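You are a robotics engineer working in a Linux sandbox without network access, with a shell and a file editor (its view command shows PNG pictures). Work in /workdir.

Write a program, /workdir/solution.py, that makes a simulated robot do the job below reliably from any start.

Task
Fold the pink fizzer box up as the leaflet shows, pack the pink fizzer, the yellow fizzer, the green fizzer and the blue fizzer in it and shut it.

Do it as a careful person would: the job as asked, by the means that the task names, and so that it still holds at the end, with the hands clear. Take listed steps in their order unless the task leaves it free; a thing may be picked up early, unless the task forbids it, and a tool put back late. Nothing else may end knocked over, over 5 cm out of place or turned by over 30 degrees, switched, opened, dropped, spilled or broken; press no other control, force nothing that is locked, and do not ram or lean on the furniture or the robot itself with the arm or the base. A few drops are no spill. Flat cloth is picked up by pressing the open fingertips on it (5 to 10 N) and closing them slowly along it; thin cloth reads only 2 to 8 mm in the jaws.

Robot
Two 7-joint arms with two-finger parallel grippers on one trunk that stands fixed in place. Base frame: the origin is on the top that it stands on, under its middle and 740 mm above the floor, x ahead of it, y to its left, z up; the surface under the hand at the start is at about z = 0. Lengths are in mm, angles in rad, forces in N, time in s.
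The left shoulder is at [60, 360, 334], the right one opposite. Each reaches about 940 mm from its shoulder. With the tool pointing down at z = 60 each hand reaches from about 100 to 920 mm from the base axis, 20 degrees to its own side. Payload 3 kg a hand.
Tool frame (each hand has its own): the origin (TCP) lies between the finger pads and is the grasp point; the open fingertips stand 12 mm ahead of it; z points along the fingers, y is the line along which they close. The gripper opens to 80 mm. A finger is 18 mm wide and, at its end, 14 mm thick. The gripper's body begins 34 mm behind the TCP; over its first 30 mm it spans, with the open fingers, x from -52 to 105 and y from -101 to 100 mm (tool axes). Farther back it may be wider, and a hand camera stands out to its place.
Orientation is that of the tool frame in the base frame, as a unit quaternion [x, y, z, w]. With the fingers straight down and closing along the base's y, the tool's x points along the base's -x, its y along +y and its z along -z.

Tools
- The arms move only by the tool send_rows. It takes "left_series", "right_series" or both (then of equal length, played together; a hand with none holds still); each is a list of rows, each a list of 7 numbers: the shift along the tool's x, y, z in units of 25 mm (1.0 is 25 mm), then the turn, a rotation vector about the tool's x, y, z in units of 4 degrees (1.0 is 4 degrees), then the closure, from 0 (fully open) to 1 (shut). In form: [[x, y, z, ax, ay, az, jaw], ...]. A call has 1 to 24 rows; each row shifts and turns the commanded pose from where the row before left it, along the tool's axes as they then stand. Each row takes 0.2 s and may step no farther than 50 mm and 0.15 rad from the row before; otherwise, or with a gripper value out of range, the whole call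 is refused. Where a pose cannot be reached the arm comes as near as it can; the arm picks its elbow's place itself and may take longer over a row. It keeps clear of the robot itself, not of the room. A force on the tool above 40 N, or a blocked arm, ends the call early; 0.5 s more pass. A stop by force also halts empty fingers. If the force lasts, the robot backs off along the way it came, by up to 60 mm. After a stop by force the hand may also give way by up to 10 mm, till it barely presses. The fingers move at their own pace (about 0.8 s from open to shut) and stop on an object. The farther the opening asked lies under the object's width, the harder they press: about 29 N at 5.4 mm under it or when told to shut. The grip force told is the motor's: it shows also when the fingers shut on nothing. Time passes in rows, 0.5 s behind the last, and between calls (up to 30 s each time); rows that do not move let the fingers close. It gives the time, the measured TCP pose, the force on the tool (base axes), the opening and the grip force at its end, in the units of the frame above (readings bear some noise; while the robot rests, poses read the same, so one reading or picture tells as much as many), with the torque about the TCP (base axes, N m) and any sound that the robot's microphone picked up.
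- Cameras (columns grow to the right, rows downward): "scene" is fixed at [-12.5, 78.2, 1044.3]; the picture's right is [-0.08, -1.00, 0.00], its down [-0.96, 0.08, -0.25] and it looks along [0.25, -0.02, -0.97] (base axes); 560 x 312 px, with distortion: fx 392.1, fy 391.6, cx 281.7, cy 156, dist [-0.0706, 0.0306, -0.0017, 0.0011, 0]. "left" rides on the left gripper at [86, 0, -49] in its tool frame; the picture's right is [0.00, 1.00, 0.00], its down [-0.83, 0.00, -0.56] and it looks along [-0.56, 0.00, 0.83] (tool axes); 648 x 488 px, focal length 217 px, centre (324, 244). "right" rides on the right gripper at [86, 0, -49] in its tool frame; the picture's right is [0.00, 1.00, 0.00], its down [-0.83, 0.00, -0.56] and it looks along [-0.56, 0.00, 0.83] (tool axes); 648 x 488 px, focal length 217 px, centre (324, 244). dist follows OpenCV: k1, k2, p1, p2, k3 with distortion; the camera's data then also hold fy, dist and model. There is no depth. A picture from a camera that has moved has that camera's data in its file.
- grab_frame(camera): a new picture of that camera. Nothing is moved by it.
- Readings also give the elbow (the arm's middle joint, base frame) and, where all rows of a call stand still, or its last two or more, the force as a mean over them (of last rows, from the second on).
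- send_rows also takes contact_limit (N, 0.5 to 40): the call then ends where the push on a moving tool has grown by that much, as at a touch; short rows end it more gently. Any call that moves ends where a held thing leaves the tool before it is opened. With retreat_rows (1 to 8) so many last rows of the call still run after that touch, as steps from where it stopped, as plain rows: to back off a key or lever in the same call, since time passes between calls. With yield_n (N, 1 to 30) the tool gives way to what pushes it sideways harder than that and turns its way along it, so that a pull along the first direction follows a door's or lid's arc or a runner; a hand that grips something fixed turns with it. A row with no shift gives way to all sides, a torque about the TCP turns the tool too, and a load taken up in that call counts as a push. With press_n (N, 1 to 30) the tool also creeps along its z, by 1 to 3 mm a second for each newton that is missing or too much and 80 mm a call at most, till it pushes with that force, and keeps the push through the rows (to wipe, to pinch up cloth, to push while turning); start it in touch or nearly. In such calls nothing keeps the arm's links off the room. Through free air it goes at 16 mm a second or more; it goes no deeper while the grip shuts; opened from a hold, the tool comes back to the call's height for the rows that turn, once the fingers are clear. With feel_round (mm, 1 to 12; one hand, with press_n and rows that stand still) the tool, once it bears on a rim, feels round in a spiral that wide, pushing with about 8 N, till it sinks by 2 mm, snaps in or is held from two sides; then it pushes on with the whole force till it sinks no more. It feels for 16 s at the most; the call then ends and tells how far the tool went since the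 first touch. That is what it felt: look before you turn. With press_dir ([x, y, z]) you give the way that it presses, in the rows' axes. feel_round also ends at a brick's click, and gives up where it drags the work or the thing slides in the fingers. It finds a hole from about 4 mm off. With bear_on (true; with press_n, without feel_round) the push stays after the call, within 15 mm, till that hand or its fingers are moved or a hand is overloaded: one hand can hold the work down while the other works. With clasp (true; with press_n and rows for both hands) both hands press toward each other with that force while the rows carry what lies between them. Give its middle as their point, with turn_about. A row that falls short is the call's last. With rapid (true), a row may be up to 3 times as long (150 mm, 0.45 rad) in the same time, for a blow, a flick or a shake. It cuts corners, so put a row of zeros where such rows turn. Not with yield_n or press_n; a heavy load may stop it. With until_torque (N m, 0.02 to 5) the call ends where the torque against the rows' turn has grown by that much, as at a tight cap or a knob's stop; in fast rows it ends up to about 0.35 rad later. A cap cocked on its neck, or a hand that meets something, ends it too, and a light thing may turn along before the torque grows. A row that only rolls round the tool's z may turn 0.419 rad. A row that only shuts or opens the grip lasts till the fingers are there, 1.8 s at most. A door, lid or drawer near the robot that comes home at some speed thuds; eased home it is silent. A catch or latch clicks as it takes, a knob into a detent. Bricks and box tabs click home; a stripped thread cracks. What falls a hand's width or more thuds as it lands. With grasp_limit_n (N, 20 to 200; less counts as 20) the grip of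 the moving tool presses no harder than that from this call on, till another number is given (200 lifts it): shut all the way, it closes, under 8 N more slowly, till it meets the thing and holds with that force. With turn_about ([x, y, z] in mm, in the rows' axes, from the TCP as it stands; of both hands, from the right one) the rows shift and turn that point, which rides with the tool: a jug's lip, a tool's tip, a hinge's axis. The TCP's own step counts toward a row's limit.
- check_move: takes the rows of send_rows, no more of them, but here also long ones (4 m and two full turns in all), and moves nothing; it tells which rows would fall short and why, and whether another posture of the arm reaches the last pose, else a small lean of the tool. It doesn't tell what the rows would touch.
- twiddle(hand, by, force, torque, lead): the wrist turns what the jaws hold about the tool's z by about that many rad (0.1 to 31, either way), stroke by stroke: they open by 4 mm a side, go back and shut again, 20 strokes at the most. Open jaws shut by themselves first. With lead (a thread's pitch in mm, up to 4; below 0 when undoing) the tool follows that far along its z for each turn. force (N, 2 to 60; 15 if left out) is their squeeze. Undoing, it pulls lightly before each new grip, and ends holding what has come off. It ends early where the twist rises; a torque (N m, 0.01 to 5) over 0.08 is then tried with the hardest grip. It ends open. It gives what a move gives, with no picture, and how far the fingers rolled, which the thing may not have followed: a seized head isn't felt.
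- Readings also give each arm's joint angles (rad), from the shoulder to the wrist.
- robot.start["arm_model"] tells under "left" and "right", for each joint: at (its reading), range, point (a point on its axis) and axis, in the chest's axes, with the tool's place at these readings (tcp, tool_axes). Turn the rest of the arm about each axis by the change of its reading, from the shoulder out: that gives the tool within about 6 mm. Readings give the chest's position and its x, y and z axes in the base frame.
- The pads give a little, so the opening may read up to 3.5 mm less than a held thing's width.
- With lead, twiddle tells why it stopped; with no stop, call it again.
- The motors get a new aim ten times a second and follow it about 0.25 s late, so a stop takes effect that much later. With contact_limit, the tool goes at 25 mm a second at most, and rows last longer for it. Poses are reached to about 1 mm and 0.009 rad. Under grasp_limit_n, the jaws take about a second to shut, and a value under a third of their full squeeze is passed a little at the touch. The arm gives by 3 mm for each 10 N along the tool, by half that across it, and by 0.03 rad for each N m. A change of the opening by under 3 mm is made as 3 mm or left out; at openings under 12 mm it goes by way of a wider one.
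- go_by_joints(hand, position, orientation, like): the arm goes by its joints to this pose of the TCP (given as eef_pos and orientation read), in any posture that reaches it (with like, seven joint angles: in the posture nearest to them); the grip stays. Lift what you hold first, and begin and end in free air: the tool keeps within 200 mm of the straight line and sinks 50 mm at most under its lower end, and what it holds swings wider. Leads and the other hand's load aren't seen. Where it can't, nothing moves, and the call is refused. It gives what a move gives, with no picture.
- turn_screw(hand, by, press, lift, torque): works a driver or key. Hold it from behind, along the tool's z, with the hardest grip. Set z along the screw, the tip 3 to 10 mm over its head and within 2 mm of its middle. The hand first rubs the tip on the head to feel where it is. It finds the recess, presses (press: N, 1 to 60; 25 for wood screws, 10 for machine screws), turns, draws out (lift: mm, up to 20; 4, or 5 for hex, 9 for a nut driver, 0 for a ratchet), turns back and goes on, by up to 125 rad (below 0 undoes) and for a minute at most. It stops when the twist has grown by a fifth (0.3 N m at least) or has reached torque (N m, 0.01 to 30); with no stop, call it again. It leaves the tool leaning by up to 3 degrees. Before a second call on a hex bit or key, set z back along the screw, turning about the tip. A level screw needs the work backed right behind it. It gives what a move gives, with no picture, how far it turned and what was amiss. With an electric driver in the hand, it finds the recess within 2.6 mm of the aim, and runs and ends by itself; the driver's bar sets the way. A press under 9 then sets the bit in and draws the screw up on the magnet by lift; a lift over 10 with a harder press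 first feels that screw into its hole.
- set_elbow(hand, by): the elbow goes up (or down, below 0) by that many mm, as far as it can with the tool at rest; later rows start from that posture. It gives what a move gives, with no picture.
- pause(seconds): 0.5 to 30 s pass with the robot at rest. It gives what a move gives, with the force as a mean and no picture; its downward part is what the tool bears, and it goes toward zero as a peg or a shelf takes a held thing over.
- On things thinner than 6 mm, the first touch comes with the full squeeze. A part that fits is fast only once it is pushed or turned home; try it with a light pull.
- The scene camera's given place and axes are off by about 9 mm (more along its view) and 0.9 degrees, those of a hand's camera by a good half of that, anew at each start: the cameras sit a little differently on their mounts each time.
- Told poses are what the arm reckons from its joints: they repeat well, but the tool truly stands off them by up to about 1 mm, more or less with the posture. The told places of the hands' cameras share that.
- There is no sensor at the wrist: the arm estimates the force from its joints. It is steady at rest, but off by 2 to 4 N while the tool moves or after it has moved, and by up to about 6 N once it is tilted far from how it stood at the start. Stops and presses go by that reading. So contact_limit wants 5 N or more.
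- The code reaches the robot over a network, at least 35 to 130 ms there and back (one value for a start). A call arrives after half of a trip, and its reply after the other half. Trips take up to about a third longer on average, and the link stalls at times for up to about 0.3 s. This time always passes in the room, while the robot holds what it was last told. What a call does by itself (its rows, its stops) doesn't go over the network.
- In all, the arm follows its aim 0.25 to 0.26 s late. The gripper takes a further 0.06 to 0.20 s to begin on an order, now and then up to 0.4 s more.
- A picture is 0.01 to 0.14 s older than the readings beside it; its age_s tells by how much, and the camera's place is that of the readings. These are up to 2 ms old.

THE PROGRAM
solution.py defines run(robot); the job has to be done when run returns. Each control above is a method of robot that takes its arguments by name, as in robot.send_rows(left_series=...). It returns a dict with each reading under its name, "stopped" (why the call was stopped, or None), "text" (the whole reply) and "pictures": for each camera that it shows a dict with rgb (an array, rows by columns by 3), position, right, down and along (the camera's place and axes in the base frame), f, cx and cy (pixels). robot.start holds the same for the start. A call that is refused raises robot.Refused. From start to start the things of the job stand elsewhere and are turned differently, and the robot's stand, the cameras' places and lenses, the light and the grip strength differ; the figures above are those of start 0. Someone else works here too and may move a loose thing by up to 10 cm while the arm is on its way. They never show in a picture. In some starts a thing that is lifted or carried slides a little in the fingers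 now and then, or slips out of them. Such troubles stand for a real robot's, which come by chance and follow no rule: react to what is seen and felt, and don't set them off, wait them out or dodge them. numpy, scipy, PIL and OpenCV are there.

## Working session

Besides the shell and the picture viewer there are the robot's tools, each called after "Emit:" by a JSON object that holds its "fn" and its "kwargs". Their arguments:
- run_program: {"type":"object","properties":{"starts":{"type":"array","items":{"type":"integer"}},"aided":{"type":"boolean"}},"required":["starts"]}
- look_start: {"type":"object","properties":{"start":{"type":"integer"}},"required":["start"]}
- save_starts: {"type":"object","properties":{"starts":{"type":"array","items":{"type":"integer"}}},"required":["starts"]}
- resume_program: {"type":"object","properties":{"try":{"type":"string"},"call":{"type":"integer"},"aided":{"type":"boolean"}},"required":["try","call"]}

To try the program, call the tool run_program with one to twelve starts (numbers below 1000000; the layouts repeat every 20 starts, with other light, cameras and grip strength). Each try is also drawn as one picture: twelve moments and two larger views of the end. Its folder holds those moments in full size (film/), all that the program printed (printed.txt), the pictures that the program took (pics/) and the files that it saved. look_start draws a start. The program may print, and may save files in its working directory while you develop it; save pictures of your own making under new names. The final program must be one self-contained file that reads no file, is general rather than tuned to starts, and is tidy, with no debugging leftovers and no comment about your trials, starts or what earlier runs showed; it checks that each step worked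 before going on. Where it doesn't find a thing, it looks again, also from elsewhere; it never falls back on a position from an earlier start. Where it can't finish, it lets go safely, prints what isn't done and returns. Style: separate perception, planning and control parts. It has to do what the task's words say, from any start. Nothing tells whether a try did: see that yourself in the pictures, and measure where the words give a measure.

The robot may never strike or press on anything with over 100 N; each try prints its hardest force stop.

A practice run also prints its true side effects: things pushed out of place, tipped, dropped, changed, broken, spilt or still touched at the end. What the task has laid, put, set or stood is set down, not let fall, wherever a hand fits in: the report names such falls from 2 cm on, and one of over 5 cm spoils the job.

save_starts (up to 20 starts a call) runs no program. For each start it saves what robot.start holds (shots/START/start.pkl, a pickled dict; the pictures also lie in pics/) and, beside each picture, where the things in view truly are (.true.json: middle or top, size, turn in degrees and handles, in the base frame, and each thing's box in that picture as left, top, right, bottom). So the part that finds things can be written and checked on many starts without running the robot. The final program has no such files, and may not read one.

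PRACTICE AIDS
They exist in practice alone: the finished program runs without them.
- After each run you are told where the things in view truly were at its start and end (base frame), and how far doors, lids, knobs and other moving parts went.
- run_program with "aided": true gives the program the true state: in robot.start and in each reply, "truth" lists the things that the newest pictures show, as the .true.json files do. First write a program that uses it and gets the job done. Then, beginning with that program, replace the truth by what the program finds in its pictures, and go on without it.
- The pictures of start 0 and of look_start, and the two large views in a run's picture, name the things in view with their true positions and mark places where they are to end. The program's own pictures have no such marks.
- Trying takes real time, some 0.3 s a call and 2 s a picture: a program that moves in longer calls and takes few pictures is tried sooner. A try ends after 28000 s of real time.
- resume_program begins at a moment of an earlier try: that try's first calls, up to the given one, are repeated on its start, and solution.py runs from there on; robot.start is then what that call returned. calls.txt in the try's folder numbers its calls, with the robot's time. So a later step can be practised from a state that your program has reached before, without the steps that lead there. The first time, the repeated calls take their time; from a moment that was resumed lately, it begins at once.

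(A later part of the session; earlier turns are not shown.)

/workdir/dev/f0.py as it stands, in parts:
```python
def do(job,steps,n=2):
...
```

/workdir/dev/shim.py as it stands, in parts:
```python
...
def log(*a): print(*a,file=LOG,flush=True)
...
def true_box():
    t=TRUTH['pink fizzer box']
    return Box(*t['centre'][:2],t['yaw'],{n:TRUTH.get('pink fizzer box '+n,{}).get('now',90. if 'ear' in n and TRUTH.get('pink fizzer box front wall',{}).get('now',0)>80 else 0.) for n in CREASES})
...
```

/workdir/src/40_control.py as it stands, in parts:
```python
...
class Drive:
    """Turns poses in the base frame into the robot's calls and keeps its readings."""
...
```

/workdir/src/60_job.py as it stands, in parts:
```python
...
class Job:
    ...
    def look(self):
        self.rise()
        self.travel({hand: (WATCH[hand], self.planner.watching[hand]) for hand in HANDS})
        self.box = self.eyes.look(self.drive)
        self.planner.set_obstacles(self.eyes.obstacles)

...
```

```bash
cd /workdir && cat src/50_steps.py src/60_job.py
```

```text
# ======================================================================================
# The steps. Each tells whether it is done, gives the hands' roles and plays them.
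# Poses are in the frame of a crease: x along the flat panel, z up.
# ======================================================================================

SETTING_TIME = 9.0      # s; a fold that is held this long springs back less


def pad_at(x, z, roll=3.0, width=WIDE):
    """The outer finger's pad at a point, facing the crease."""
    return tool_at((x, 0, z), 90, 0, roll, width, (0, width / 2, TIP))


def back_at(x, z, roll=0.0, width=WIDE):
    """The inner finger's back at a point, facing the crease."""
    return tool_at((x, 0, z), 90, 0, roll, width, (0, -width / 2 - FINGER, TIP))


def flanks_at(x, z, lean=14.0, width=60.0):
    """The flanks of both fingertips at a point, facing the crease."""
    return tool_at((x, 0, z), 0, lean, 0, width, (-9, 0, TIP - 2.5))


ON_LID = Role(BLANK["lid"].frame, [tool_at((82, 0, CARD), width=WIDE)],
              manners((0, 90, 180, 270), (-18, 18)))
ON_INNER_WALL = Role(BLANK["inner wall"].frame, [tool_at((27, 0, CARD), width=WIDE)],
                     manners(leans=(-18, 18)))
ON_WALL_TOP = Role(BLANK["front wall"].frame,
                   [tool_at((-3.5, 0, HEIGHT), 0, 40, 0, WIDE, (6.5, 0, TIP))], manners([0]))


def pinch_at(y, pitch=0.0, width=0.0):
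    """Both pads on an upright wall."""
    return tool_at((0, y, 16), 90, pitch, 0, width)


def take_wall(hand, pinch):
    """Comes down astride a leaning wall and pinches it upright."""
    astride = pinch.moved(x=6).opened(54)
    hand.go(astride.raised_to(75), astride, step=20)
    hand.go(pinch.opened(16), pinch.opened(16))
    hand.grip(0)
    if not 0.5 < hand.pose.width < 6:
        raise Trouble("the wall is not in the fingers")


def leave_wall(hand):
    hand.grip(24)
    hand.go(hand.aim.moved(x=6).opened(54), hand.aim.moved(x=6, z=4).opened(54), step=4)


@dataclass(eq=False)
class Shove:
    """Slides the flat blank along a way, with one pad against a spot of its edge."""

    spot: Pose
    way: np.ndarray
    title = "shoving the blank to where the arms have room"
    SPOTS = ([(125, y, 0) for y in (-55, -15, 20, 54)] + [(123, 88, 0), (123, -92, 0)]
             + [(112, 178, 0), (112, 220, 0), (0, 290, 90), (45, 290, 90), (0, -167, -90),
                (45, -170, -90), (99, -128, -90)])

    @classmethod
    def choices(cls):
        """For each spot, the way that the blank takes when it is pushed inward there."""
        centre, gyration, stride = np.array([0.0, 54.0, 0.0]), 145.0, 12.0
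        shoves = []
        for x, y, azimuth in cls.SPOTS + [(-x, y, 180 - a) for x, y, a in cls.SPOTS if x]:
            spot = on_table(x, y, azimuth)
            inward = -heading(azimuth)
            lever = np.cross(spot.p - centre, inward)[2]
            advance = stride / (1 + (lever / gyration) ** 2)
            spin = np.degrees(advance * lever / gyration**2)
            middle, way = centre, []
            for yaw in spin * np.arange(1, 23):
                middle = middle + turn(UP, yaw - spin / 2) @ inward * advance
                way.append([*(middle - turn(UP, yaw) @ centre)[:2], yaw])
            shoves.append(cls(spot, np.array(way)))
        return shoves

    @property
    def stroke(self):
        return [on_table(*place) @ self.spot @ pad_at(0, 1.0) for place in self.way]

    def roles(self, box):
        stroke = self.stroke
        return [Role(Pose(), [self.spot @ pad_at(8, 14), stroke[len(stroke) // 2], stroke[-1]])]

    def play(self, box, hand):
        hand.go(self.spot @ pad_at(8, 14), step=25)
        hand.go(self.spot @ pad_at(6, 1.0), step=3)
        hand.go(*self.stroke, step=7)
        st('  shoved', hand)  # DEV
        hand.go(self.stroke[-1] @ Pose((0, 5, -2)))


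@dataclass(eq=False)
class Drag:
    """Slides the box along a way by one of its raised sides."""

    side: str
    way: np.ndarray
    title = "dragging the box to where the arms have room"

    @classmethod
    def choices(cls, box):
        sides = [f"{word} side" for word in HANDS if box.folds[f"{word} side"] > 50]
        shifts = np.array([shift for shift in itertools.product(range(-2, 3), repeat=3)
                           if np.gcd.reduce(shift) == 1])
        shifts = shifts / np.linalg.norm(shifts, axis=1)[:, None] * (18, 18, 6)
        return [cls(side, np.outer(np.arange(1, 17), shift)) for side in sides for shift in shifts]

    @property
    def pinch(self):
        return pinch_at(25 if self.side == "right side" else -25)

    @property
    def stroke(self):
        frame = BLANK[self.side].frame
        return [frame.inverse() @ on_table(*place) @ frame @ self.pinch for place in self.way]

    def roles(self, box):
        stroke = self.stroke
        return [Role(BLANK[self.side].frame, [self.pinch, stroke[len(stroke) // 2], stroke[-1]])]

    def play(self, box, hand):
        take_wall(hand, self.pinch)
        hand.go(*[pose.moved(z=2) for pose in self.stroke], self.stroke[-1])
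        st('  dragged', hand)  # DEV
        hand.frame = hand.frame @ self.stroke[-1] @ self.pinch.inverse()
        leave_wall(hand)


class FoldAgainstStop:
    """Folds an outer panel far over, while the other hand stops the blank's opposite edge.

    Nothing fits under a flat panel. So a pad is first pushed hard against its edge and
    draws it up by friction, while the other finger keeps the rest down. That leaves the
    edge high enough for the pad to get behind it and to take it round the crease.
    """

    PUSH, BEAR, PRISE = 28.0, 4.0, 32.0

    def __init__(self, name, opposite):
        self.name, self.opposite = name, opposite
        self.length = BLANK[name].length
        self.width = min(WIDE, self.length + 36.5)
        self.title = f"folding the {name} up"
        self.STATIONS = {"side": [(325, -170, 185), (325, 100, 0)], "wing": [(390, 30, 163)], "flap": [(390, -30, 175)]}[name.split()[-1]]

    def done(self, box):
        return box.folds[self.name] > 74

    def prising(self, angle, reach=0.0, level=0.0):
        """The pad against the cut edge of the panel when that is bent by `angle`."""
        rise = self.length * sind(angle)
        roll = max(-6.0, -np.degrees((rise - CARD - 1.5) / (self.width + FINGER)))
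        return pad_at(self.length * cosd(angle) + reach, level + rise, roll, self.width)

    def folding(self, angle):
        """The pad behind the panel's edge; it is aimed deeper by what the arms give."""
        roll = np.interp(angle, (70, 135), (5, 20))
        give = np.interp(angle, (25, 50, 135), (18, 10, 7))
        slope = min(90 - roll, 90) if angle < 90 - roll else angle
        x = self.length * cosd(angle) + CARD / 2 * sind(angle) - 9 * cosd(slope)
        z = self.length * sind(angle) + CARD / 2 * (1 - cosd(angle)) - 9 * sind(slope)
        return pad_at(x - give, max(z, 2.5), roll, 40)

    def roles(self, box):
        panel, opposite, fold = BLANK[self.name], BLANK[self.opposite], box.folds[self.opposite]
        if fold > 35:
            place = flanks_at(4, 6.2)
            above = flanks_at(opposite.length * cosd(min(fold, 70)) + 14, 16)
        else:
            span = np.linalg.norm(panel.frame.p - opposite.frame.p) + self.length + opposite.length
            edge = opposite.length * (cosd(fold) + 0.38 * sind(fold))
            place = back_at(edge + 2, 0, -1, np.clip(2 * (275 - span), 16, WIDE))
            above = place.moved(x=14, z=14)
        return [Role(panel.frame, [pad_at(self.length + 12, 14), self.prising(self.PRISE),
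                                   self.folding(90), self.folding(135)]),
                Role(opposite.frame, [above, place], hand_gap=-7)]

    def play(self, box, worker, stop):
        above, place = self.roles(box)[1].keys
        together({worker: [pad_at(self.length + 12, 14)], stop: [above]}, step=20)
        stop.go(place.moved(x=12, z=1.5), place.moved(z=1), place.moved(z=-1.5), step=3)
        if box.folds[self.name] < 5:
            with suppress(Halted):
                self.prise(worker)
            stop.go(place.moved(z=-1.5), step=3)
        start = max(box.folds[self.name], 12)
        worker.go(self.folding(start).moved(x=30, z=12), self.folding(start).moved(x=26), step=4)
        worker.go(*[self.folding(angle) for angle in np.linspace(start, 137, 20)], step=6)
        worker.drive.wait(SETTING_TIME)
        st('  fold', worker, stop, pt=(0, 20, 12))  # DEV
        worker.go(*[self.folding(angle) for angle in range(130, 70, -7)])
        stop.go(above, step=8)

    def prise(self, hand):
        hand.go(self.prising(0, 8, 4), self.prising(0, 7, -1.5), step=3)
        level = hand.pose.apply((0, self.width / 2, TIP))[2]
        reach = -14.0
        for _ in range(6):
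            hand.go(self.prising(0, reach, level - self.BEAR / STIFFNESS), step=1.5)
            if hand.force[0] > self.PUSH - 3:
                break
            reach -= min(8.0, 2 * (self.PUSH - hand.force[0]) / STIFFNESS)
            level -= 0.7 * (self.BEAR - hand.force[2]) / STIFFNESS
        st('  push %.0f %.1f' % (reach, level), hand, pt=(0, self.width / 2, 12))  # DEV
        hand.go(*[self.prising(angle, reach, level) for angle in np.linspace(0, self.PRISE, 15)])
        st('  up', hand, pt=(0, self.width / 2, 12))  # DEV
        hand.go(hand.aim.moved(x=8 - reach, z=12), step=4)
        st('  prised', hand, pt=(0, self.width / 2, 12))  # DEV


class FoldEar:
    """Sweeps an ear in with shut fingers, while the other hand holds the far end down."""

    STATIONS = [(335, -170, 180)]

    def __init__(self, name, hold):
        self.name, self.hold, self.title = name, hold, f"turning the {name} in"

    def done(self, box):
        return box.folds[self.name] > 48

    def sweep(self, box):
        ear, poses = BLANK[self.name], []
        for angle in range(-16, 132, 7):
            side = box.folds[ear.parent] + np.interp(angle, (0, 20, 60, 135), (0, 6, 4, -5))
            root = np.array([81.5 + 38 * cosd(side), 70.7, 20])
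            point = root + 38 * heading(90 + angle) + 15 * heading(angle)
            poses.append(tool_at(point * (*np.sign(ear.crease), 1), width=0))
        return poses

    def roles(self, box):
        sweep = self.sweep(box)
        return [Role(Pose(), sweep[::7], manners((0, 90, 180, 270))), self.hold]

    def play(self, box, worker, holder):
        holder.press(*self.hold.keys, 22)
        sweep = self.sweep(box)
        worker.go(sweep[0].raised_to(75), *sweep, step=25)
        st('  ear', worker, holder)  # DEV
        worker.go(*sweep[:9:-2])


class RaiseFront:
    """One hand tilts the blank by a side, so that the other gets under the front's edge."""

    title = "raising the front wall"
    STRIP, LIFT = 92.0, 24.0
    STATIONS = [(335, -170, 180)]

    def __init__(self, word):
        self.side, self.sign = f"{word} side", 1 if word == "right" else -1

    def done(self, box):
        return box.folds["front wall"] > 14

    def under(self, angle):
        return flanks_at(self.STRIP * cosd(angle) - 8, max(9.5, self.STRIP * sind(angle) - 9),
                         20, 10).moved(y=52 * self.sign)

    def roles(self, box):
        return [Role(BLANK["front wall"].frame, [self.under(0).moved(x=20), self.under(70)]),
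                Role(BLANK[self.side].frame, [pinch_at(45 * self.sign, 8 * self.sign)])]

    def play(self, box, worker, holder):
        pinch = self.roles(box)[1].keys[0]
        take_wall(holder, pinch)
        st('  pinched', holder)  # DEV
        together({holder: [pinch.moved(z=self.LIFT)], worker: [self.under(0).moved(x=22, z=12)]},
                 step=12)
        worker.go(self.under(0).moved(x=18), self.under(0), step=4)
        st('  under', worker, holder)  # DEV
        together({holder: [pinch], worker: [self.under(20)]}, step=4)
        st('  lowered', worker, holder)  # DEV
        worker.go(*[self.under(angle) for angle in range(20, 71, 5)])
        st('  raised', worker, holder)  # DEV
        worker.go(*[self.under(angle).moved(x=10) for angle in range(70, 19, -10)])
        leave_wall(holder)


class RollFront:
    """Stands the front wall up, rolls the inner wall over the ears and clicks its tabs home.

    The other hand keeps one side upright, or else the ears would stand too high.
    """

    title = "rolling the front wall over"
    STRIP = 92.0
    STATIONS = [(360, -170, 172)]

    def __init__(self, word):
        self.side, self.sign = f"{word} side", 1 if word == "right" else -1

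    def done(self, box):
        return min(box.folds[name] for name in ("front wall", "wall top", "inner wall")) > 70

    def raising(self, angle):
        height = CARD / 2 + self.STRIP * sind(angle)
        return back_at(self.STRIP * cosd(angle) - 2, max(14, height - 10), 20,
                       np.interp(angle, (45, 85), (0, 44)))

    @staticmethod
    def tipping(angle):
        radius = np.interp(angle, (20, 75), (41, 36))
        return back_at(-radius * sind(angle), 45 + radius * cosd(angle), 20, 44)

    @staticmethod
    def tucking(dip):
        """The outer pad on the front wall, the inner one on the inner wall."""
        radius, roll = np.interp(dip, (0, 30), (30, 37)), np.interp(dip, (0, 45), (15, 0))
        x = -7 - radius * cosd(dip) - CARD / 2 * sind(dip)
        width = (2 - x) / cosd(roll)
        return tool_at((x, 0, max(13, 44.5 - radius * sind(dip))), 90, 0, roll, width,
                       (0, -width / 2, TIP))

    RIDGE = tool_at((-6, 0, HEIGHT), 90, width=0)

    def roles(self, box):
        start = min(box.folds["front wall"], 80)
        return [Role(BLANK["front wall"].frame @ Pose((0, -52 * self.sign, 0)),
                     [self.raising(start).moved(x=16), self.tucking(15), self.tucking(45),
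                      self.RIDGE.moved(z=14)], manners(leans=(-12, 0, 12))),
                Role(BLANK[self.side].frame, [pinch_at(45 * self.sign, 8 * self.sign)])]

    def play(self, box, worker, holder):
        start = min(box.folds["front wall"], 80)
        take_wall(holder, self.roles(box)[1].keys[0])
        worker.go(self.raising(start).moved(x=16, z=10), self.raising(start).moved(x=12), step=12)
        worker.go(*[self.raising(angle) for angle in np.arange(start, 100, 4)], step=8)
        worker.go(*[self.tipping(angle) for angle in range(20, 91, 5)], step=5)
        st('  tipped', worker, holder)  # DEV
        for dip in range(15, 91, 15):
            with suppress(Halted):
                worker.go(self.tucking(dip - 7), self.tucking(dip), step=3)
        worker.go(self.tucking(90).opened(0))
        st('  tucked', worker)  # DEV
        worker.grip(30)
        worker.go(self.RIDGE.moved(z=14).opened(30))
        worker.grip(0)
        worker.press(self.RIDGE, 20)
        st('  pressed', worker)  # DEV
        leave_wall(holder)


def lid_point(back_wall, slope, radius):
    """A point on the lid's outside, in the frame of the back wall's crease."""
    wall = BLANK["back wall"].length
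    return (wall * cosd(back_wall) + radius * cosd(slope) + CARD / 2 * sind(slope),
            wall * sind(back_wall) + radius * sind(slope) + CARD / 2 * (1 - cosd(slope)))


class RaiseBack:
    """Tips the empty box over its back crease by its front wall: the table folds the back wall.

    Pushing on the lid would only fold the lid's own crease, which is much softer.
    """

    title = "folding the back wall up"
    STATIONS = [(390, 0, 178)]

    def done(self, box):
        return box.folds["back wall"] > 32

    @staticmethod
    def tipping(angle, width=0.0):
        crease = Pose((-148, 0, CARD / 2))
        tipped = crease @ Pose(R=turn((0, 1, 0), -angle)) @ crease.inverse()
        return (tipped @ tool_at((-3.5, 0, 10), 90, width=width)).moved(z=-min(2.5, angle / 8))

    def roles(self, box):
        return [Role(BLANK["front wall"].frame, [self.tipping(angle) for angle in (0, 30, 60, 91)])]

    def play(self, box, hand):
        hand.go(self.tipping(0, 36), step=20)
        hand.grip(0)
        st('  pinched', hand)  # DEV
        for part in np.array_split(np.arange(7, 92, 7), 4):  # DEV
            hand.go(*[self.tipping(angle) for angle in part], step=12)
            st('  tip%d' % part[-1], hand)  # DEV
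        hand.drive.wait(SETTING_TIME)
        st('  set', hand)  # DEV
        hand.go(*[self.tipping(angle) for angle in range(84, -1, -7)], step=20)
        hand.grip(36)


class Shut:
    """One hand brings the lid down from behind; the other holds the box, then guides the flap in."""

    title = "shutting the lid"
    STATIONS = [(390, -190, 178)]

    def done(self, box):
        return box.folds["back wall"] + box.folds["lid"] > 174 and box.folds["lid flap"] > 70

    @staticmethod
    def pushing(box, slope):
        wall, lid = box.folds["back wall"], box.folds["lid"]
        wall = np.interp(slope, (wall + lid, max(105, wall + lid + 1)), (wall, 90))
        return back_at(*lid_point(wall, slope, np.interp(slope, (90, 150), (122, 90))), 30)

    @staticmethod
    def cupping(gape, squeeze=0.0):
        """One pad behind the back wall, the other finger on the lid."""
        return pad_at(CARD / 2 - squeeze, 36, gape + 6.5)

    @staticmethod
    def guiding(x, z):
        return flanks_at(x, z, 40, 40)

    def roles(self, box):
        slope = min(box.folds["back wall"] + box.folds["lid"], 150)
        return [Role(BLANK["back wall"].frame, [self.pushing(box, slope - 12), self.pushing(box, 135),
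                                                self.cupping(24), self.cupping(0)]),
                ON_WALL_TOP]

    def play(self, box, closer, guide):
        slope = min(box.folds["back wall"] + box.folds["lid"], 150)
        guide.press(*ON_WALL_TOP.keys, 20)
        closer.go(*[self.pushing(box, angle) for angle in np.arange(slope - 12, 116, 6)], step=20)
        st('  over', closer, guide)  # DEV
        for angle in (122, 129, 136, 143):
            closer.go(self.pushing(box, angle), step=5)
            st('  lid%d' % angle, closer)  # DEV
        guide.go(ON_WALL_TOP.keys[0].moved(z=5), self.guiding(25, 70), step=8)
        for gape in (30, 25, 21):
            closer.go(self.cupping(gape), step=4)
            st('  gape%d' % gape, closer)  # DEV
        together({guide: [self.guiding(5, 74), self.guiding(-18, 67)], closer: [self.cupping(21), self.cupping(21, 3)]}, step=3)
        st('  flap', closer, guide)  # DEV
        together({guide: [self.guiding(-18, 61)], closer: [self.cupping(17, 3)]}, step=2)
        for gape in (13, 9):
            closer.go(self.cupping(gape, 3), step=1.5)
            st('  gape%d' % gape, closer, guide)  # DEV
        guide.go(self.guiding(8, 61), self.guiding(8, 38), self.guiding(-1, 38), step=6)
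        for gape in (4, 0, -4):
            closer.go(self.cupping(gape, 5), step=1.5)
            st('  gape%d' % gape, closer, guide)  # DEV
        together({guide: [self.guiding(15, 45)], closer: [self.cupping(4, -8).moved(z=5)]}, step=3)
        st('  free', closer, guide)  # DEV


# ======================================================================================
# The job
# ======================================================================================

class Job:
    def __init__(self, robot):
        self.drive = Drive(robot)
        self.planner = Planner(robot.start)
        self.eyes = Eyes(robot.start)
        self.box = None

    def travel(self, goals):
        moves, gap = self.planner.route(self.drive.postures(), goals)
        if gap < -8:
            raise Trouble("there is no clear way for the arms")
        for move in moves:
            self.drive.by_joints(*move)

    def rise(self):
        """Takes the hands straight up out of the box, then apart to the travel height."""
        aims = self.drive.aims
        if min(aim.p[2] for aim in aims.values()) < 70:
            with suppress(Halted):
                self.drive.move({hand: [aims[hand].raised_to(75)] for hand in HANDS}, step=25)
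        rises = {hand: max(0, TRAVEL_HEIGHT - aims[hand].p[2]) for hand in HANDS}
        if max(rises.values()) > 15:
            shifts = self.planner.way_up(self.drive.postures(), rises)
            with suppress(Halted):
                self.drive.move({hand: [aims[hand].moved(*shifts[hand]).opened(WIDE)] for hand in HANDS},
                                step=30)

    def look(self):
        self.rise()
        self.travel({hand: (WATCH[hand], self.planner.watching[hand]) for hand in HANDS})
        self.box = self.eyes.look(self.drive)
        self.planner.set_obstacles(self.eyes.obstacles)

    def enter(self, roles):
        """Brings the hands over the first poses of their roles."""
        cast = self.planner.cast(self.box.frame, roles)
        if not cast:
            raise Trouble("the arms have no room for it")
        self.travel(goals_of(cast))
        hands = [Hand(self.drive, course.hand, self.box.frame @ role.frame, course.manner)
                 for course, role in zip(cast, roles)]
        together({hand: [role.keys[0].raised_to(90)] for hand, role in zip(hands, roles)}, step=25)
        return hands

    def next_move(self, steps):
        """One of the steps, or else a slide of the box that makes room for them."""
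        for spare in (1, 0):
            for step in steps:
                if self.planner.cast(self.box.frame, step.roles(self.box), spare):
                    return step
            with suppress(Trouble):
                slides = Drag.choices(self.box) or Shove.choices()
                return plan_slide(self.planner, self.box, steps, slides, spare + 1)
        raise Trouble("no place was found where the arms have room")
```

```bash
cd /workdir && cat dev/shim.py dev/f0.py dev/f1.py dev/tail.py dev/env.py dev/mk dev/rs dev/lg
```

```text
# ---------------------------------------------------------------- development only
import pickle, time, traceback
np.set_printoptions(precision=1,suppress=True,linewidth=200)
LOG=open('log.txt','w')
def log(*a): print(*a,file=LOG,flush=True)
SH={'left side':'Ls','right side':'Rs','left front ear':'LFe','right front ear':'RFe','left back ear':'LBe','right back ear':'RBe','front wall':'fw','wall top':'wt','inner wall':'iw','back wall':'bw','lid':'lid','left lid wing':'Lw','right lid wing':'Rw','lid flap':'fl'}
CALLS=[]; NC=[0]; TRUTH={}; LOOKS=[]; SHOWN={}
def note(r):
    for t in r.get('truth',[]): TRUTH[t['name']]=t
def true_box():
    t=TRUTH['pink fizzer box']
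    return Box(*t['centre'][:2],t['yaw'],{n:TRUTH.get('pink fizzer box '+n,{}).get('now',90. if 'ear' in n and TRUTH.get('pink fizzer box front wall',{}).get('now',0)>80 else 0.) for n in CREASES})
def true_obstacles(T):
    P=[np.array([(730,y,z) for y in range(-700,700,25) for z in range(0,600,25)],float)]
    for n,t in T.items():
        if n.startswith('pink fizzer box') or 'size' not in t: continue
        a,b,h=t['size']; F=on_table(*t['centre'][:2],t['yaw']); h=t['foot_top_z'][1]
        X,Y=[v.ravel() for v in np.meshgrid(np.linspace(-a/2,a/2,int(a/15)+2),np.linspace(-b/2,b/2,41 if h>200 else int(b/15)+2))]
        P.append(F.apply(np.c_[X,Y,h*(1-abs(Y)/(b/2)) if h>200 else h+0*X]))
    c=(576,-122) if T.get('fizzer tray',{'centre':[0,0]})['centre'][1]>480 else (605,-370)
    P+=[np.array(_ring((*c,z),r)) for r,z in((105,10),(80,35),(45,50))]
    return np.vstack(P)
def st(tag,*hands,pt=(0,0,12),full=False):
    b=true_box(); t=TRUTH['pink fizzer box']; now={SH[n]:round(v) for n,v in b.folds.items()}; now['box']='%d,%d,%d/%d/%d'%(*t['centre'],t['yaw'],t['tilt'])
    o=['%s=%s'%(k,v) for k,v in now.items() if (SHOWN.get(k)!=v if k=='box' else abs(SHOWN.get(k,0)-v)>1)]; SHOWN.update({k:now[k] for k in now if '%s=%s'%(k,now[k]) in o})
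    log(tag,*['%s%s w%.0f F%s'%(h.name[0],h.pose.apply(pt if h is hands[0] else (0,0,12)),h.pose.width,h.force.round().astype(int)) for h in hands],*o)
_call=Drive._call
def call(s,control,**kw):
    NC[0]+=1
    try: _call(s,control,**kw)
    except Halted as e: log('   HALT n=%d'%NC[0],str(e)[:90]); raise
    finally:
        note(s.reading); CALLS.append((('rows' if 'left_series' in kw or 'right_series' in kw else 'other'),kw,s.postures(),{h:(s.pose(h).p,s.pose(h).R) for h in HANDS}))
        for l in s.reading.get('text','').split('\n'):
            if not l.startswith(('left_','right_','chest','time_s','left joints','right joints','stops so','stopped in')): log('   !',l.replace(' out of reach, approached as far as the arm can','')[:130])
Drive._call=call
def picture(s,c):
    NC[0]+=1; r=s.robot.grab_frame(camera=c); note(r); return r['pictures'][c]
Drive.picture=picture
class TrueEyes:
    def __init__(s,start): note(start)
    def look(s,drive):
        pics={c:{k:v for k,v in drive.picture(c).items() if k!='rgb'} for c in HANDS}
        LOOKS.append(dict(pics=pics,truth=dict(TRUTH),reading={k:v for k,v in drive.reading.items() if k not in('pictures','truth','text')})); pickle.dump(LOOKS,open('looks.pkl','wb'))
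        s.obstacles=true_obstacles(TRUTH); st('look t=%.0f n=%d'%(drive.reading['time_s'],NC[0]),full=True)
        return true_box()
if 'Eyes' not in globals(): Eyes=TrueEyes
def jq(job):
    q=job.drive.postures(); A=job.planner.arms; S={h:A[h].spheres(q[h]) for h in HANDS}
    log('   gap %.0f'%arm_gaps(*S.values()),*['%s m%.2f room %.0f'%(h[0],A[h].margin(q[h]),job.planner.clearance(S[h])) for h in HANDS])
def mn(m):
    y=m.R[:,1]; return 'abcd'[round(np.degrees(np.arctan2(-y[0],y[1]))/90)%4]+('' if m.R[2,2]>.99 else '+-'[int(m.R[2,0]>0)])
def do(job,steps,n=2):
    m=10
    while steps:=[s for s in steps if not s.done(job.box)]:
        if not n or not m: return False
        t=time.time(); step=job.next_move(steps); n-=step in steps; m-=1
        log('==',step.title,'%.1fs'%(time.time()-t),step.way[-1] if hasattr(step,'way') else '')
        try:
            hands=job.enter(step.roles(job.box)); log('   cast',*[h.name[0]+mn(h.manner) for h in hands]); jq(job)
            step.play(job.box,*hands)
        except Trouble as e: log('   TROUBLE',str(e)[:40]); m=0
        job.look()
    return True
def stages():
    F=FoldAgainstStop
    return [[F('right side','left side'),F('left side','right side')],[FoldEar(e,h) for e in CREASES if 'ear' in e for h in(ON_INNER_WALL,ON_LID)['front' in e:]],[RaiseFront('left'),RaiseFront('right')],[RollFront('left'),RollFront('right')],
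      [F('right lid wing','left lid wing'),F('left lid wing','right lid wing')],[F('lid flap','front wall')],[RaiseBack()],[Shut()]]
def run(robot):
    job=Job(robot); job.look()
    for s in stages()[:UPTO]:
        if not do(job,s,len(s)): break
UPTO=7
_run=run
def run(robot):
    try: _run(robot)
    except Exception: log(''.join(traceback.format_exc().splitlines(True)[-5:]))
    pickle.dump(CALLS,open('calls.pkl','wb'))
import glob,sys,os,pickle
os.environ['OPENBLAS_NUM_THREADS']='1'
os.chdir('/workdir'); sys.path.insert(0,'dev')
exec(compile(''.join(open(f).read() for f in sorted(glob.glob('src/[1-6]*.py')))+open('dev/shim.py').read().replace("open('log.txt','w')","sys.stdout"),'solution.py','exec'))
from lay import layout
def start(s): return pickle.load(open(f'shots/{s}/start.pkl','rb'))
def world(s):
    T=layout(s); P=Planner(start(s)); P.set_obstacles(true_obstacles(T)); t=T['pink fizzer box']
    return P,Box(*t['centre'][:2],t['yaw'])
class W:
    def __init__(s,st,f={}): s.st,s.f=st if isinstance(st,list) else [st],f
    def ok(s,P,b):
        b=b.folded(s.f); return any(P.cast(b.frame,t.roles(b),SP[0]) for t in s.st)
def fmap(P,b,steps,fds,xs=range(480,239,-30),ys=range(90,-241,-30)):
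    from multiprocessing import Pool
    global _cell
    FL=Floor(P.obstacles.data,b)
    def _cell(a):
        c=replace(b,x=a[0],y=a[2],yaw=a[1]+90)
        return '.' if FL.room[FL.cells(c.place)]<15 else '%x'%sum(2**i for i,s in enumerate(steps) if s.ok(P,c))
    with Pool(2) as p:
        for x in xs: print(x,*[''.join(p.map(_cell,[(x,fd,y) for y in ys])) for fd in fds])
def desc(c):
    return '--' if not c else '%s%s,%s/%d'%(c[0].hand[0],mn(c[0].manner),mn(c[1].manner),arm_gaps(c[0].spheres[2:],c[1].spheres[2:]).min())
def explain(P,b,roles): return [[len(P.courses(h,[b.frame@r.frame@k for k in r.keys],r.manners)) for h in HANDS] for r in roles]
SP=[2]
cat src/[1-6]*.py dev/shim.py dev/f0.py dev/$1.py dev/tail.py > solution.py; python3 -m py_compile solution.py
# usage: sh dev/rs <file> <try> <call>: builds solution.py with the truth known at that moment
sh dev/mk $1; python3 - $2 $3 >> solution.py <<'P'
import pickle,sys,glob
d=glob.glob('runs/%s*'%sys.argv[1])[0]; t=[float(l.split()[1]) for l in open(d+'/calls.txt') if l.split()[0]==sys.argv[2]][0]
L=min(pickle.load(open(d+'/looks.pkl','rb')),key=lambda l:abs(l['reading']['time_s']-t))
print('TRUTH.update(%r)'%L['truth'])
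P
cut -c1-220 $(ls -d runs/* | tail -1)/log.txt
```

View /workdir/runs/077_start13/film.png

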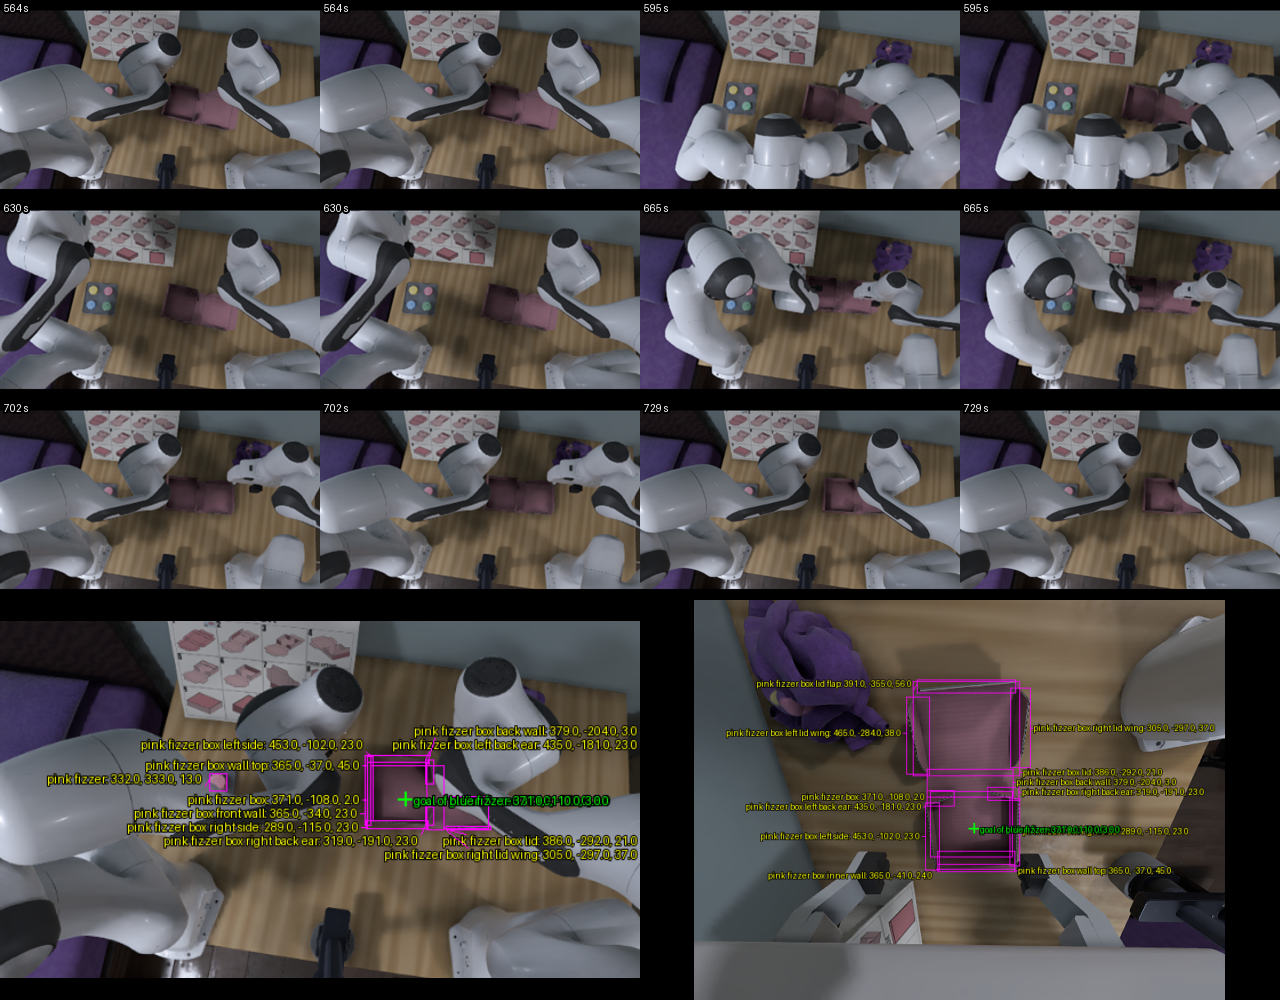

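```bash
cd /workdir && ls runs/076_start13; grep -l -i -E "pause|dwell|wait" runs/0[0-5]*/log.txt runs/0[0-5]*/printed.txt 2>/dev/null | head -20; for r in 071 072 073 074 075 076; do echo == $r; grep -E "fold |look" runs/${r}_start13/log.txt | cut -c1-170; done; grep -c pause runs/0[0-5]*/calls.txt | grep -v ":0"
```

```text
calls.pkl
calls.txt
film
film.png
log.txt
looks.pkl
pics
printed.txt
solution.py
== 071
look t=483 n=6 fw=89 wt=86 iw=94 Rs=89 RFe=90 RBe=72 Ls=90 LFe=90 LBe=74 box=388,-209,2/175/0
look t=506 n=21 box=317,-25,2/175/0
  fold l[-23.7   1.5  22.6] w40 F[3 1 0] r[93.9  0.8  1.4] w79 F[6 0 3] Rw=132 box=324,-23,2/175/0
look t=564 n=45 Rw=78 box=325,-23,2/175/0
look t=582 n=55
== 072
look t=564 n=2 fw=89 wt=86 iw=94 Rs=89 RFe=90 RBe=90 Ls=90 LFe=90 LBe=74 box=325,-23,2/175/0
look t=606 n=24 Rw=76 box=326,-23,2/174/0
== 073
look t=564 n=2 fw=89 wt=86 iw=94 Rs=89 RFe=90 RBe=72 Rw=78 Ls=90 LFe=90 LBe=74 box=325,-23,2/175/0
look t=582 n=12
== 074
look t=564 n=2 fw=89 wt=86 iw=94 Rs=89 RFe=90 RBe=72 Rw=78 Ls=90 LFe=90 LBe=74 box=325,-23,2/175/0
  fold r[-9.4  0.1 48.8] w40 F[-1  0 -1] l[12.1  0.5 59.6] w60 F[ 0  0 -1]
look t=633 n=29
  fold r[-9.9  0.5 48.9] w40 F[ 0 -1  0] l[12.   0.4 59.5] w60 F[ 1 -1 -2]
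look t=702 n=56
== 075
look t=564 n=2 fw=89 wt=86 iw=94 Rs=89 RFe=90 RBe=72 Rw=78 Ls=90 LFe=90 LBe=74 box=325,-23,2/175/0
look t=582 n=12
== 076
look t=564 n=2 fw=89 wt=86 iw=94 Rs=89 RFe=90 RBe=72 Rw=78 Ls=90 LFe=90 LBe=74 box=325,-23,2/175/0
  fold r[-23.3   1.5  22.7] w40 F[ 3 -1  2] l[14.7  0.7  2. ] w60 F[ 4 -2  4] Rw=84 Lw=135 box=316,-20,2/177/0
look t=623 n=25 Rw=78 Lw=80 box=320,-21,2/175/0
look t=646 n=40
  fold r[-25.1   0.5  20.4] w40 F[ 3 -2  1] l[13.3 -0.4  2.2] w60 F[5 2 5] fl=144 box=369,-21,2/-177/0
look t=704 n=62 fl=85
look t=750 n=84 bw=-2 lid=30 box=370,-21,2/-177/0
runs/005_start13/calls.txt:1
runs/006_start13/calls.txt:2
runs/030_start2/calls.txt:1
```

```bash
cd /workdir && for r in 005_start13 006_start13 030_start2; do grep -n "pause" runs/$r/solution.py | cut -c1-200; done; tail -12 runs/030_start2/log.txt | cut -c1-200; sed -n '/^class RaiseBack/,/^class Shut/p' runs/076_start13/solution.py; tail -14 runs/076_start13/log.txt | cut -c1-150
```

```text
89:    b.last=robot.pause(seconds=5); b.truth=b.last['truth']; b.st('5s')
83:        b.last=robot.pause(seconds=5); b.truth=b.last['truth']; b.st('5s')
255:            b.last=robot.pause(seconds=10); b.truth=b.last['truth']; b.st('10s',h)
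top  l[107.4   0.3  25.7] F[-1.  -0.6  0.9] r[-64.3   0.    4.8] F[-6.8 -1.1 19.9] Ls=1.4 Rs=6.1 box[324.0, -12.0, 2.0]/-127/0
push  l[124.2   0.1   1.5] F[16.9 -0.8  5. ] r[-64.1  -0.    4.7] F[-8.7 -1.6 21.2] Ls=1.4 Rs=6.1 box[324.0, -12.0, 1.0]/-127/0
top  l[112.7  -0.1  27.6] F[ 8.3 -1.2  2.6] r[-64.1  -0.    4.7] F[-10.5  -0.2  20.5] Ls=1.4 Rs=45 box[324.0, -12.0, 2.0]/-127/0
released  l[128.8  -0.2  25.4] F[-0.4 -0.5  0.8] Ls=1.4 Rs=18.7 box[324.0, -13.0, 2.0]/-127/0
in  l[121.7  -0.    7.3] F[4.2 1.2 1.4] Ls=1.4 Rs=20.6 box[324.0, -13.0, 2.0]/-127/0
a25  l[119.3   0.1  12.2] F[ 5.  -2.2  1.2] r[-63.1  -0.2   5. ] F[-2.9 -0.6 19. ] Ls=1.4 Rs=27.7 box[324.0, -13.0, 2.0]/-127/0
a45  l[109.1   0.1  24.3] F[ 4.1 -1.2 -0.7] r[-63.1  -0.2   5. ] F[-2.6 -0.6 19.6] Ls=1.4 Rs=46.1 box[324.0, -13.0, 2.0]/-127/0
a70  l[94.6 -0.2 35.2] F[ 4.8 -1.6 -1. ] r[-63.1  -0.1   5.1] F[-2.9 -0.7 19.3] Ls=1.4 Rs=70 box[324.0, -13.0, 3.0]/-127/1
a90  l[81.4  0.  37.2] F[ 2.9 -2.5 -0.6] r[-63.1  -0.1   5.1] F[-2.9 -0.7 19.1] Ls=1.4 Rs=93.3 box[324.0, -13.0, 2.0]/-127/1
a110  l[68.3  0.  36.2] F[2.5 0.5 0.8] r[-63.1  -0.2   5. ] F[-2.7 -0.5 19.7] Ls=1.4 Rs=115.1 box[324.0, -13.0, 2.0]/-127/0
10s  l[53.4 -0.1 38.9] F[2.1 0.3 0.6] Ls=1.4 Rs=115.4 box[324.0, -13.0, 2.0]/-127/0
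released  l[74.9 -0.1 37.9] F[-0.3 -0.9 -0.5] Ls=1.4 Rs=81.1 box[324.0, -13.0, 2.0]/-127/0
class RaiseBack:
    """Draws the lid up by its flap, then gets behind it and stands the back wall up."""

    title = "raising the back wall"
    STATIONS = [(390, -190, 178)]

    def done(self, box):
        return box.folds["back wall"] > 32

    @staticmethod
    def ridge(angle):
        return lid_point(min(angle, 90), angle + min(14, 0.76 * angle), BLANK["lid"].length)

    def drawing(self, angle):
        x, z = self.ridge(angle)
        return tool_at((x - min(4, angle), 0, z), 90, 0, -0.4 * angle, 0, (0, 0, TIP + 9))

    def pushing(self, angle):
        x, z = self.ridge(angle)
        return back_at(x - 2, max(14, z - 16), 20, np.interp(angle, (25, 70), (0, WIDE)))

    def roles(self, box):
        start = self.drawing(0) if box.folds["back wall"] < 7 else self.pushing(10).moved(x=20)
        return [Role(BLANK["back wall"].frame, [start, self.drawing(38), self.pushing(6), self.pushing(96)]),
                ON_WALL_TOP]

    def play(self, box, worker, holder):
        holder.press(*ON_WALL_TOP.keys, 22)
        st('  held', holder)  # DEV
        if box.folds["back wall"] < 7:
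            take_wall(worker, self.drawing(0))
            st('  pinched', worker)  # DEV
            worker.go(*[self.drawing(angle) for angle in range(0, 39, 2)], step=12)
            st('  drawn', worker, holder)  # DEV
            worker.go(*[self.drawing(angle).moved(x=5) for angle in range(36, 9, -4)], step=15)
            worker.grip(40)
            worker.go(worker.aim.moved(z=40), worker.aim.moved(x=70, z=40), step=20)
        worker.go(self.pushing(6).moved(x=35, z=30), self.pushing(4).moved(x=30), self.pushing(4), step=10)
        st('  behind', worker)  # DEV
        worker.go(*[self.pushing(angle) for angle in range(6, 97, 5)], step=18)
        st('  pushed', worker, holder)  # DEV
        worker.go(*[self.pushing(angle).moved(x=10) for angle in range(90, 29, -10)], step=25)


class Shut:
  push -21 2.0 r[22.7  1.6  1.4] w75 F[26  0  3] box=369,-14,2/-177/0
  up r[14.2  1.3 24. ] w74 F[18  0 10] fl=42 box=369,-13,2/-177/0
  prised r[37.4 -0.1 32.6] w72 F[-3  1 -1] fl=17 box=369,-22,2/-177/0
  fold r[-25.1   0.5  20.4] w40 F[ 3 -2  1] l[13.3 -0.4  2.2] w60 F[5 2 5] fl=144 box=369,-21,2/-177/0
look t=704 n=62 fl=85
== raising the back wall 0.0s 
   cast rc la
   gap 206 l m0.43 room 84 r m0.24 room inf
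  held l[-8.7  0.5 51.5] w80 F[ 2  6 22]
  pinched r[181.1   0.6   8.5] w3 F[ 0 -2  1] fl=90
  drawn r[113.1  -0.3 144.3] w3 F[ 2  1 -2] l[-6.7 -0.2 51.1] w80 F[ 7  4 22] fw=91 bw=13 lid=42 fl=47 box=369,-21,5/-177/3
  behind r[190.5  -0.    8.8] w0 F[ 0 -2  1] bw=-1 lid=11 fl=82 box=370,-22,2/-177/0
  pushed r[  2.5  -0.  140.1] w80 F[ 0 -3 -1] l[-8.8 -1.  51.4] w80 F[ 2  4 22] fw=89 bw=7 lid=85 fl=85
look t=750 n=84 bw=-2 lid=30 box=370,-21,2/-177/0
```

```bash
cd /workdir && cat > dev/f2.py <<'E'
def run(robot):
    job=Job(robot); job.look()
    w=Drive.wait
    def wait(s,t):
        for _ in range(N[0]): w(s,30)
    Drive.wait=wait; N=[2]
    F=FoldAgainstStop; F.done=lambda s,b:False
    t=time.time()
    do(job,[F('left lid wing','right lid wing')],1); log(time.time()-t, true_box().folds['left lid wing'])
    for i in range(3):
        w(job.drive,30); job.look(); log(true_box().folds['left lid wing'],true_box().folds['right lid wing'])
    N=[6]
    do(job,[F('left lid wing','right lid wing')],1); log(time.time()-t, true_box().folds['left lid wing'])
    for i in range(2):
        w(job.drive,30); job.look(); log(true_box().folds['left lid wing'],true_box().folds['right lid wing'])
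E
sh dev/rs f2 071 302
```

```text
(no output)
```

Emit:
{"fn": "resume_program", "kwargs": {"try": "071_start13", "call": 302, "aided": true}}

```text
start 13: the program ran to its end; ended at 599 s after 18 calls; force stops 2, the hardest at 40 N; side effects: none; picture: runs/078_start13/film.png
truly, at the start (base frame, mm): pink fizzer box middle [327.0, -59.0, 2.0], turned 171.0 degrees; pink fizzer middle [332.0, 333.0, 13.0], turned 94.0 degrees; pink fizzer box inside top [327.0, -61.0, 3.0], turned 171.0 degrees; yellow fizzer middle [327.0, 409.0, 13.0], turned 94.0 degrees; green fizzer middle [256.0, 328.0, 13.0], turned 94.0 degrees; blue fizzer middle [251.0, 404.0, 13.0], turned 94.0 degrees; fizzer box leaflet middle [599.0, 249.0, 133.0], turned -88.0 degrees; pink fizzer box left front ear middle [443.0, 22.0, 2.0], turned to -0.0 degrees (shut 90.0, open 0.0); pink fizzer box left side middle [429.0, -75.0, 2.0], turned to 0.0 degrees (shut 90.0, open 0.0); pink fizzer box inner wall middle [349.0, 84.0, 2.0], turned to 0.0 degrees (shut 90.0, open 0.0); pink fizzer box wall top middle [345.0, 60.0, 2.0], turned to -0.0 degrees (shut 90.0, open 0.0); pink fizzer box front wall middle [341.0, 35.0, 2.0], turned to -0.0 degrees (shut 90.0, open 0.0); fizzer tray middle [292.0, 368.0, 6.0], turned 94.0 degrees; pink fizzer box left back ear middle [414.0, -169.0, 2.0], turned to 0.0 degrees (shut 90.0, open 0.0); pink fizzer box right front ear middle [240.0, 53.0, 2.0], turned to -0.0 degrees (shut 90.0, open 0.0); pink fizzer box back wall middle [312.0, -154.0, 2.0], turned to -0.0 degrees (shut 90.0, open 0.0)
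truly, at the end (base frame, mm): pink fizzer box middle [327.0, -28.0, 2.0], turned 176.0 degrees; pink fizzer middle [332.0, 333.0, 13.0], turned 94.0 degrees; pink fizzer box inside top [326.0, -30.0, 3.0], turned 176.0 degrees; yellow fizzer middle [327.0, 409.0, 13.0], turned 94.0 degrees; green fizzer middle [256.0, 328.0, 13.0], turned 94.0 degrees; blue fizzer middle [251.0, 404.0, 13.0], turned 94.0 degrees; pink fizzer box right lid wing middle [234.0, -212.0, 17.0], turned to 77.7 degrees (shut 90.0, open 0.0); pink fizzer box right back ear middle [263.0, -102.0, 23.0], turned to 72.4 degrees (shut 90.0, open 0.0); pink fizzer box left lid wing middle [407.0, -223.0, 5.0], turned to 11.3 degrees (shut 90.0, open 0.0); pink fizzer box lid middle [315.0, -214.0, 2.0], turned to 0.0 degrees (shut 90.0, open 0.0); pink fizzer box back wall middle [320.0, -124.0, 2.0], turned to -0.0 degrees (shut 90.0, open 0.0); pink fizzer box right side middle [245.0, -23.0, 23.0], turned to 88.8 degrees (shut 90.0, open 0.0); pink fizzer box left back ear middle [380.0, -109.0, 23.0], turned to 73.9 degrees (shut 90.0, open 0.0); pink fizzer box lid flap middle [309.0, -300.0, 2.0], turned to 1.3 degrees (shut 90.0, open 0.0); pink fizzer box left side middle [408.0, -33.0, 23.0], turned to 89.6 degrees (shut 90.0, open 0.0); pink fizzer box wall top middle [331.0, 43.0, 45.0], turned to 85.5 degrees (shut 90.0, open 0.0)
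truly, parts that move: pink fizzer box left front ear turns from 90 (shut) to 0 (open) degrees: -0 at the start, -0 to -0 on the way, -0 at the end; pink fizzer box left side turns from 90 (shut) to 0 (open) degrees: 0 at the start, 0 to 89.6 on the way, 89.6 at the end; pink fizzer box inner wall turns from 90 (shut) to 0 (open) degrees: 0 at the start, 0 to 93.5 on the way, 93.5 at the end; pink fizzer box wall top turns from 90 (shut) to 0 (open) degrees: -0 at the start, -0 to 85.5 on the way, 85.5 at the end; pink fizzer box front wall turns from 90 (shut) to 0 (open) degrees: -0 at the start, -0 to 89.3 on the way, 89.3 at the end; pink fizzer box left back ear turns from 90 (shut) to 0 (open) degrees: 0 at the start, 0 to 73.9 on the way, 73.9 at the end; pink fizzer box right front ear turns from 90 (shut) to 0 (open) degrees: -0 at the start, -0 to -0 on the way, -0 at the end; pink fizzer box back wall turns from 90 (shut) to 0 (open) degrees: -0 at the start, -0.1 to -0 on the way, -0 at the end
```

```bash
cd /workdir && sh dev/lg
```

```text
look t=564 n=2 fw=89 wt=86 iw=94 Rs=89 RFe=90 RBe=72 Rw=78 Ls=90 LFe=90 LBe=74 box=325,-23,2/175/0
== folding the left lid wing up 0.0s 
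   cast rc la
   gap 54 l m0.72 room 35 r m0.21 room inf
  push -29 -1.4 r[16.1  0.4  1.8] w75 F[27 -2  1] Rw=93 Lw=3 box=310,-22,3/175/1
  up r[ 7.7  0.5 25. ] w74 F[16 -3  9] Lw=46
   HALT n=13 stopped in row 2 (left hand): the force on the tool passed its limit at 40 N (the readings
   HALT n=15 stopped in row 2 (right hand): the force on the tool passed its limit at 40 N (the reading
   TROUBLE stopped in row 2 (right hand): the force
   HALT n=16 out of reach
   ! left hand: row 3 (row 3: the arm would meet the other arm; short by 11.0 mm and 0.0 rad)
   HALT n=17 out of reach
   ! left hand: row 5 (row 5: the arm would meet the other arm; short by 21.0 mm and 0.0 rad)
   HALT n=18 refused: it found no way there; nothing moved
   ! left hand: row 5 (row 5: the arm would meet the other arm; short by 21.0 mm and 0.0 rad)
    try: _call(s,control,**kw)
         ~~~~~^^^^^^^^^^^^^^^^
  File "solution.py", line 675, in _call
    raise Halted(reason)
<run_path>.Halted: refused: it found no way there; nothing moved
```

```bash
cd /workdir && head -12 runs/076_start13/log.txt | cut -c1-150; grep -A8 "right lid wing" runs/071_start13/log.txt | cut -c1-150; tail -8 runs/078_start13/calls.txt | cut -c1-200; ls runs/078_start13/film
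```

```text
look t=564 n=2 fw=89 wt=86 iw=94 Rs=89 RFe=90 RBe=72 Rw=78 Ls=90 LFe=90 LBe=74 box=325,-23,2/175/0
== folding the left lid wing up 0.0s 
   cast rc la
   gap 53 l m0.72 room 38 r m0.22 room inf
  push -29 -2.0 r[16.4  0.1  1.6] w75 F[27 -1  1] Rw=93 Lw=2 box=309,-23,3/175/1
  up r[ 7.8  0.1 23.7] w74 F[18 -1  9] Lw=43
   HALT n=13 stopped in row 4 (left hand): the force on the tool passed its limit at 40 N (the readings
  fold r[-23.3   1.5  22.7] w40 F[ 3 -1  2] l[14.7  0.7  2. ] w60 F[ 4 -2  4] Rw=84 Lw=135 box=316,-20,2/177/0
look t=623 n=25 Rw=78 Lw=80 box=320,-21,2/175/0
   slide 8 2 to [368.1 -25.2 183. ] in 1 tested 5 True
== dragging the box to where the arms have room 4.9s [-48.3   0.    8. ]
   cast rc
== folding the right lid wing up 0.1s 
   cast lc rc
   gap 62 l m0.98 room inf r m0.43 room 82
  push -30 -0.2 l[17.4  1.6  0.1] w75 F[26  0  3] box=329,-25,2/176/0
  up l[10.2  1.2 21.3] w75 F[23 -2  7] Rw=37 box=330,-25,2/176/0
  prised l[37.8  0.2 30.9] w72 F[-1  0 -1] Rw=15 box=323,-23,2/175/0
  fold l[-23.7   1.5  22.6] w40 F[3 1 0] r[93.9  0.8  1.4] w79 F[6 0 3] Rw=132 box=324,-23,2/175/0
look t=564 n=45 Rw=78 box=325,-23,2/175/0
== folding the left lid wing up 0.0s 
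312 584.4 s send_rows
313 586.5 s send_rows
314 590.5 s send_rows
315 591.5 s send_rows
316 593.2 s send_rows
317 594.1 s send_rows
318 596.6 s send_rows
319 598.8 s send_rows
00_564s.png
01_564s.png
02_564s.png
03_594s.png
04_594s.png
05_594s.png
06_594s.png
07_594s.png
08_594s.png
09_599s.png
10_599s.png
11_599s.png
```

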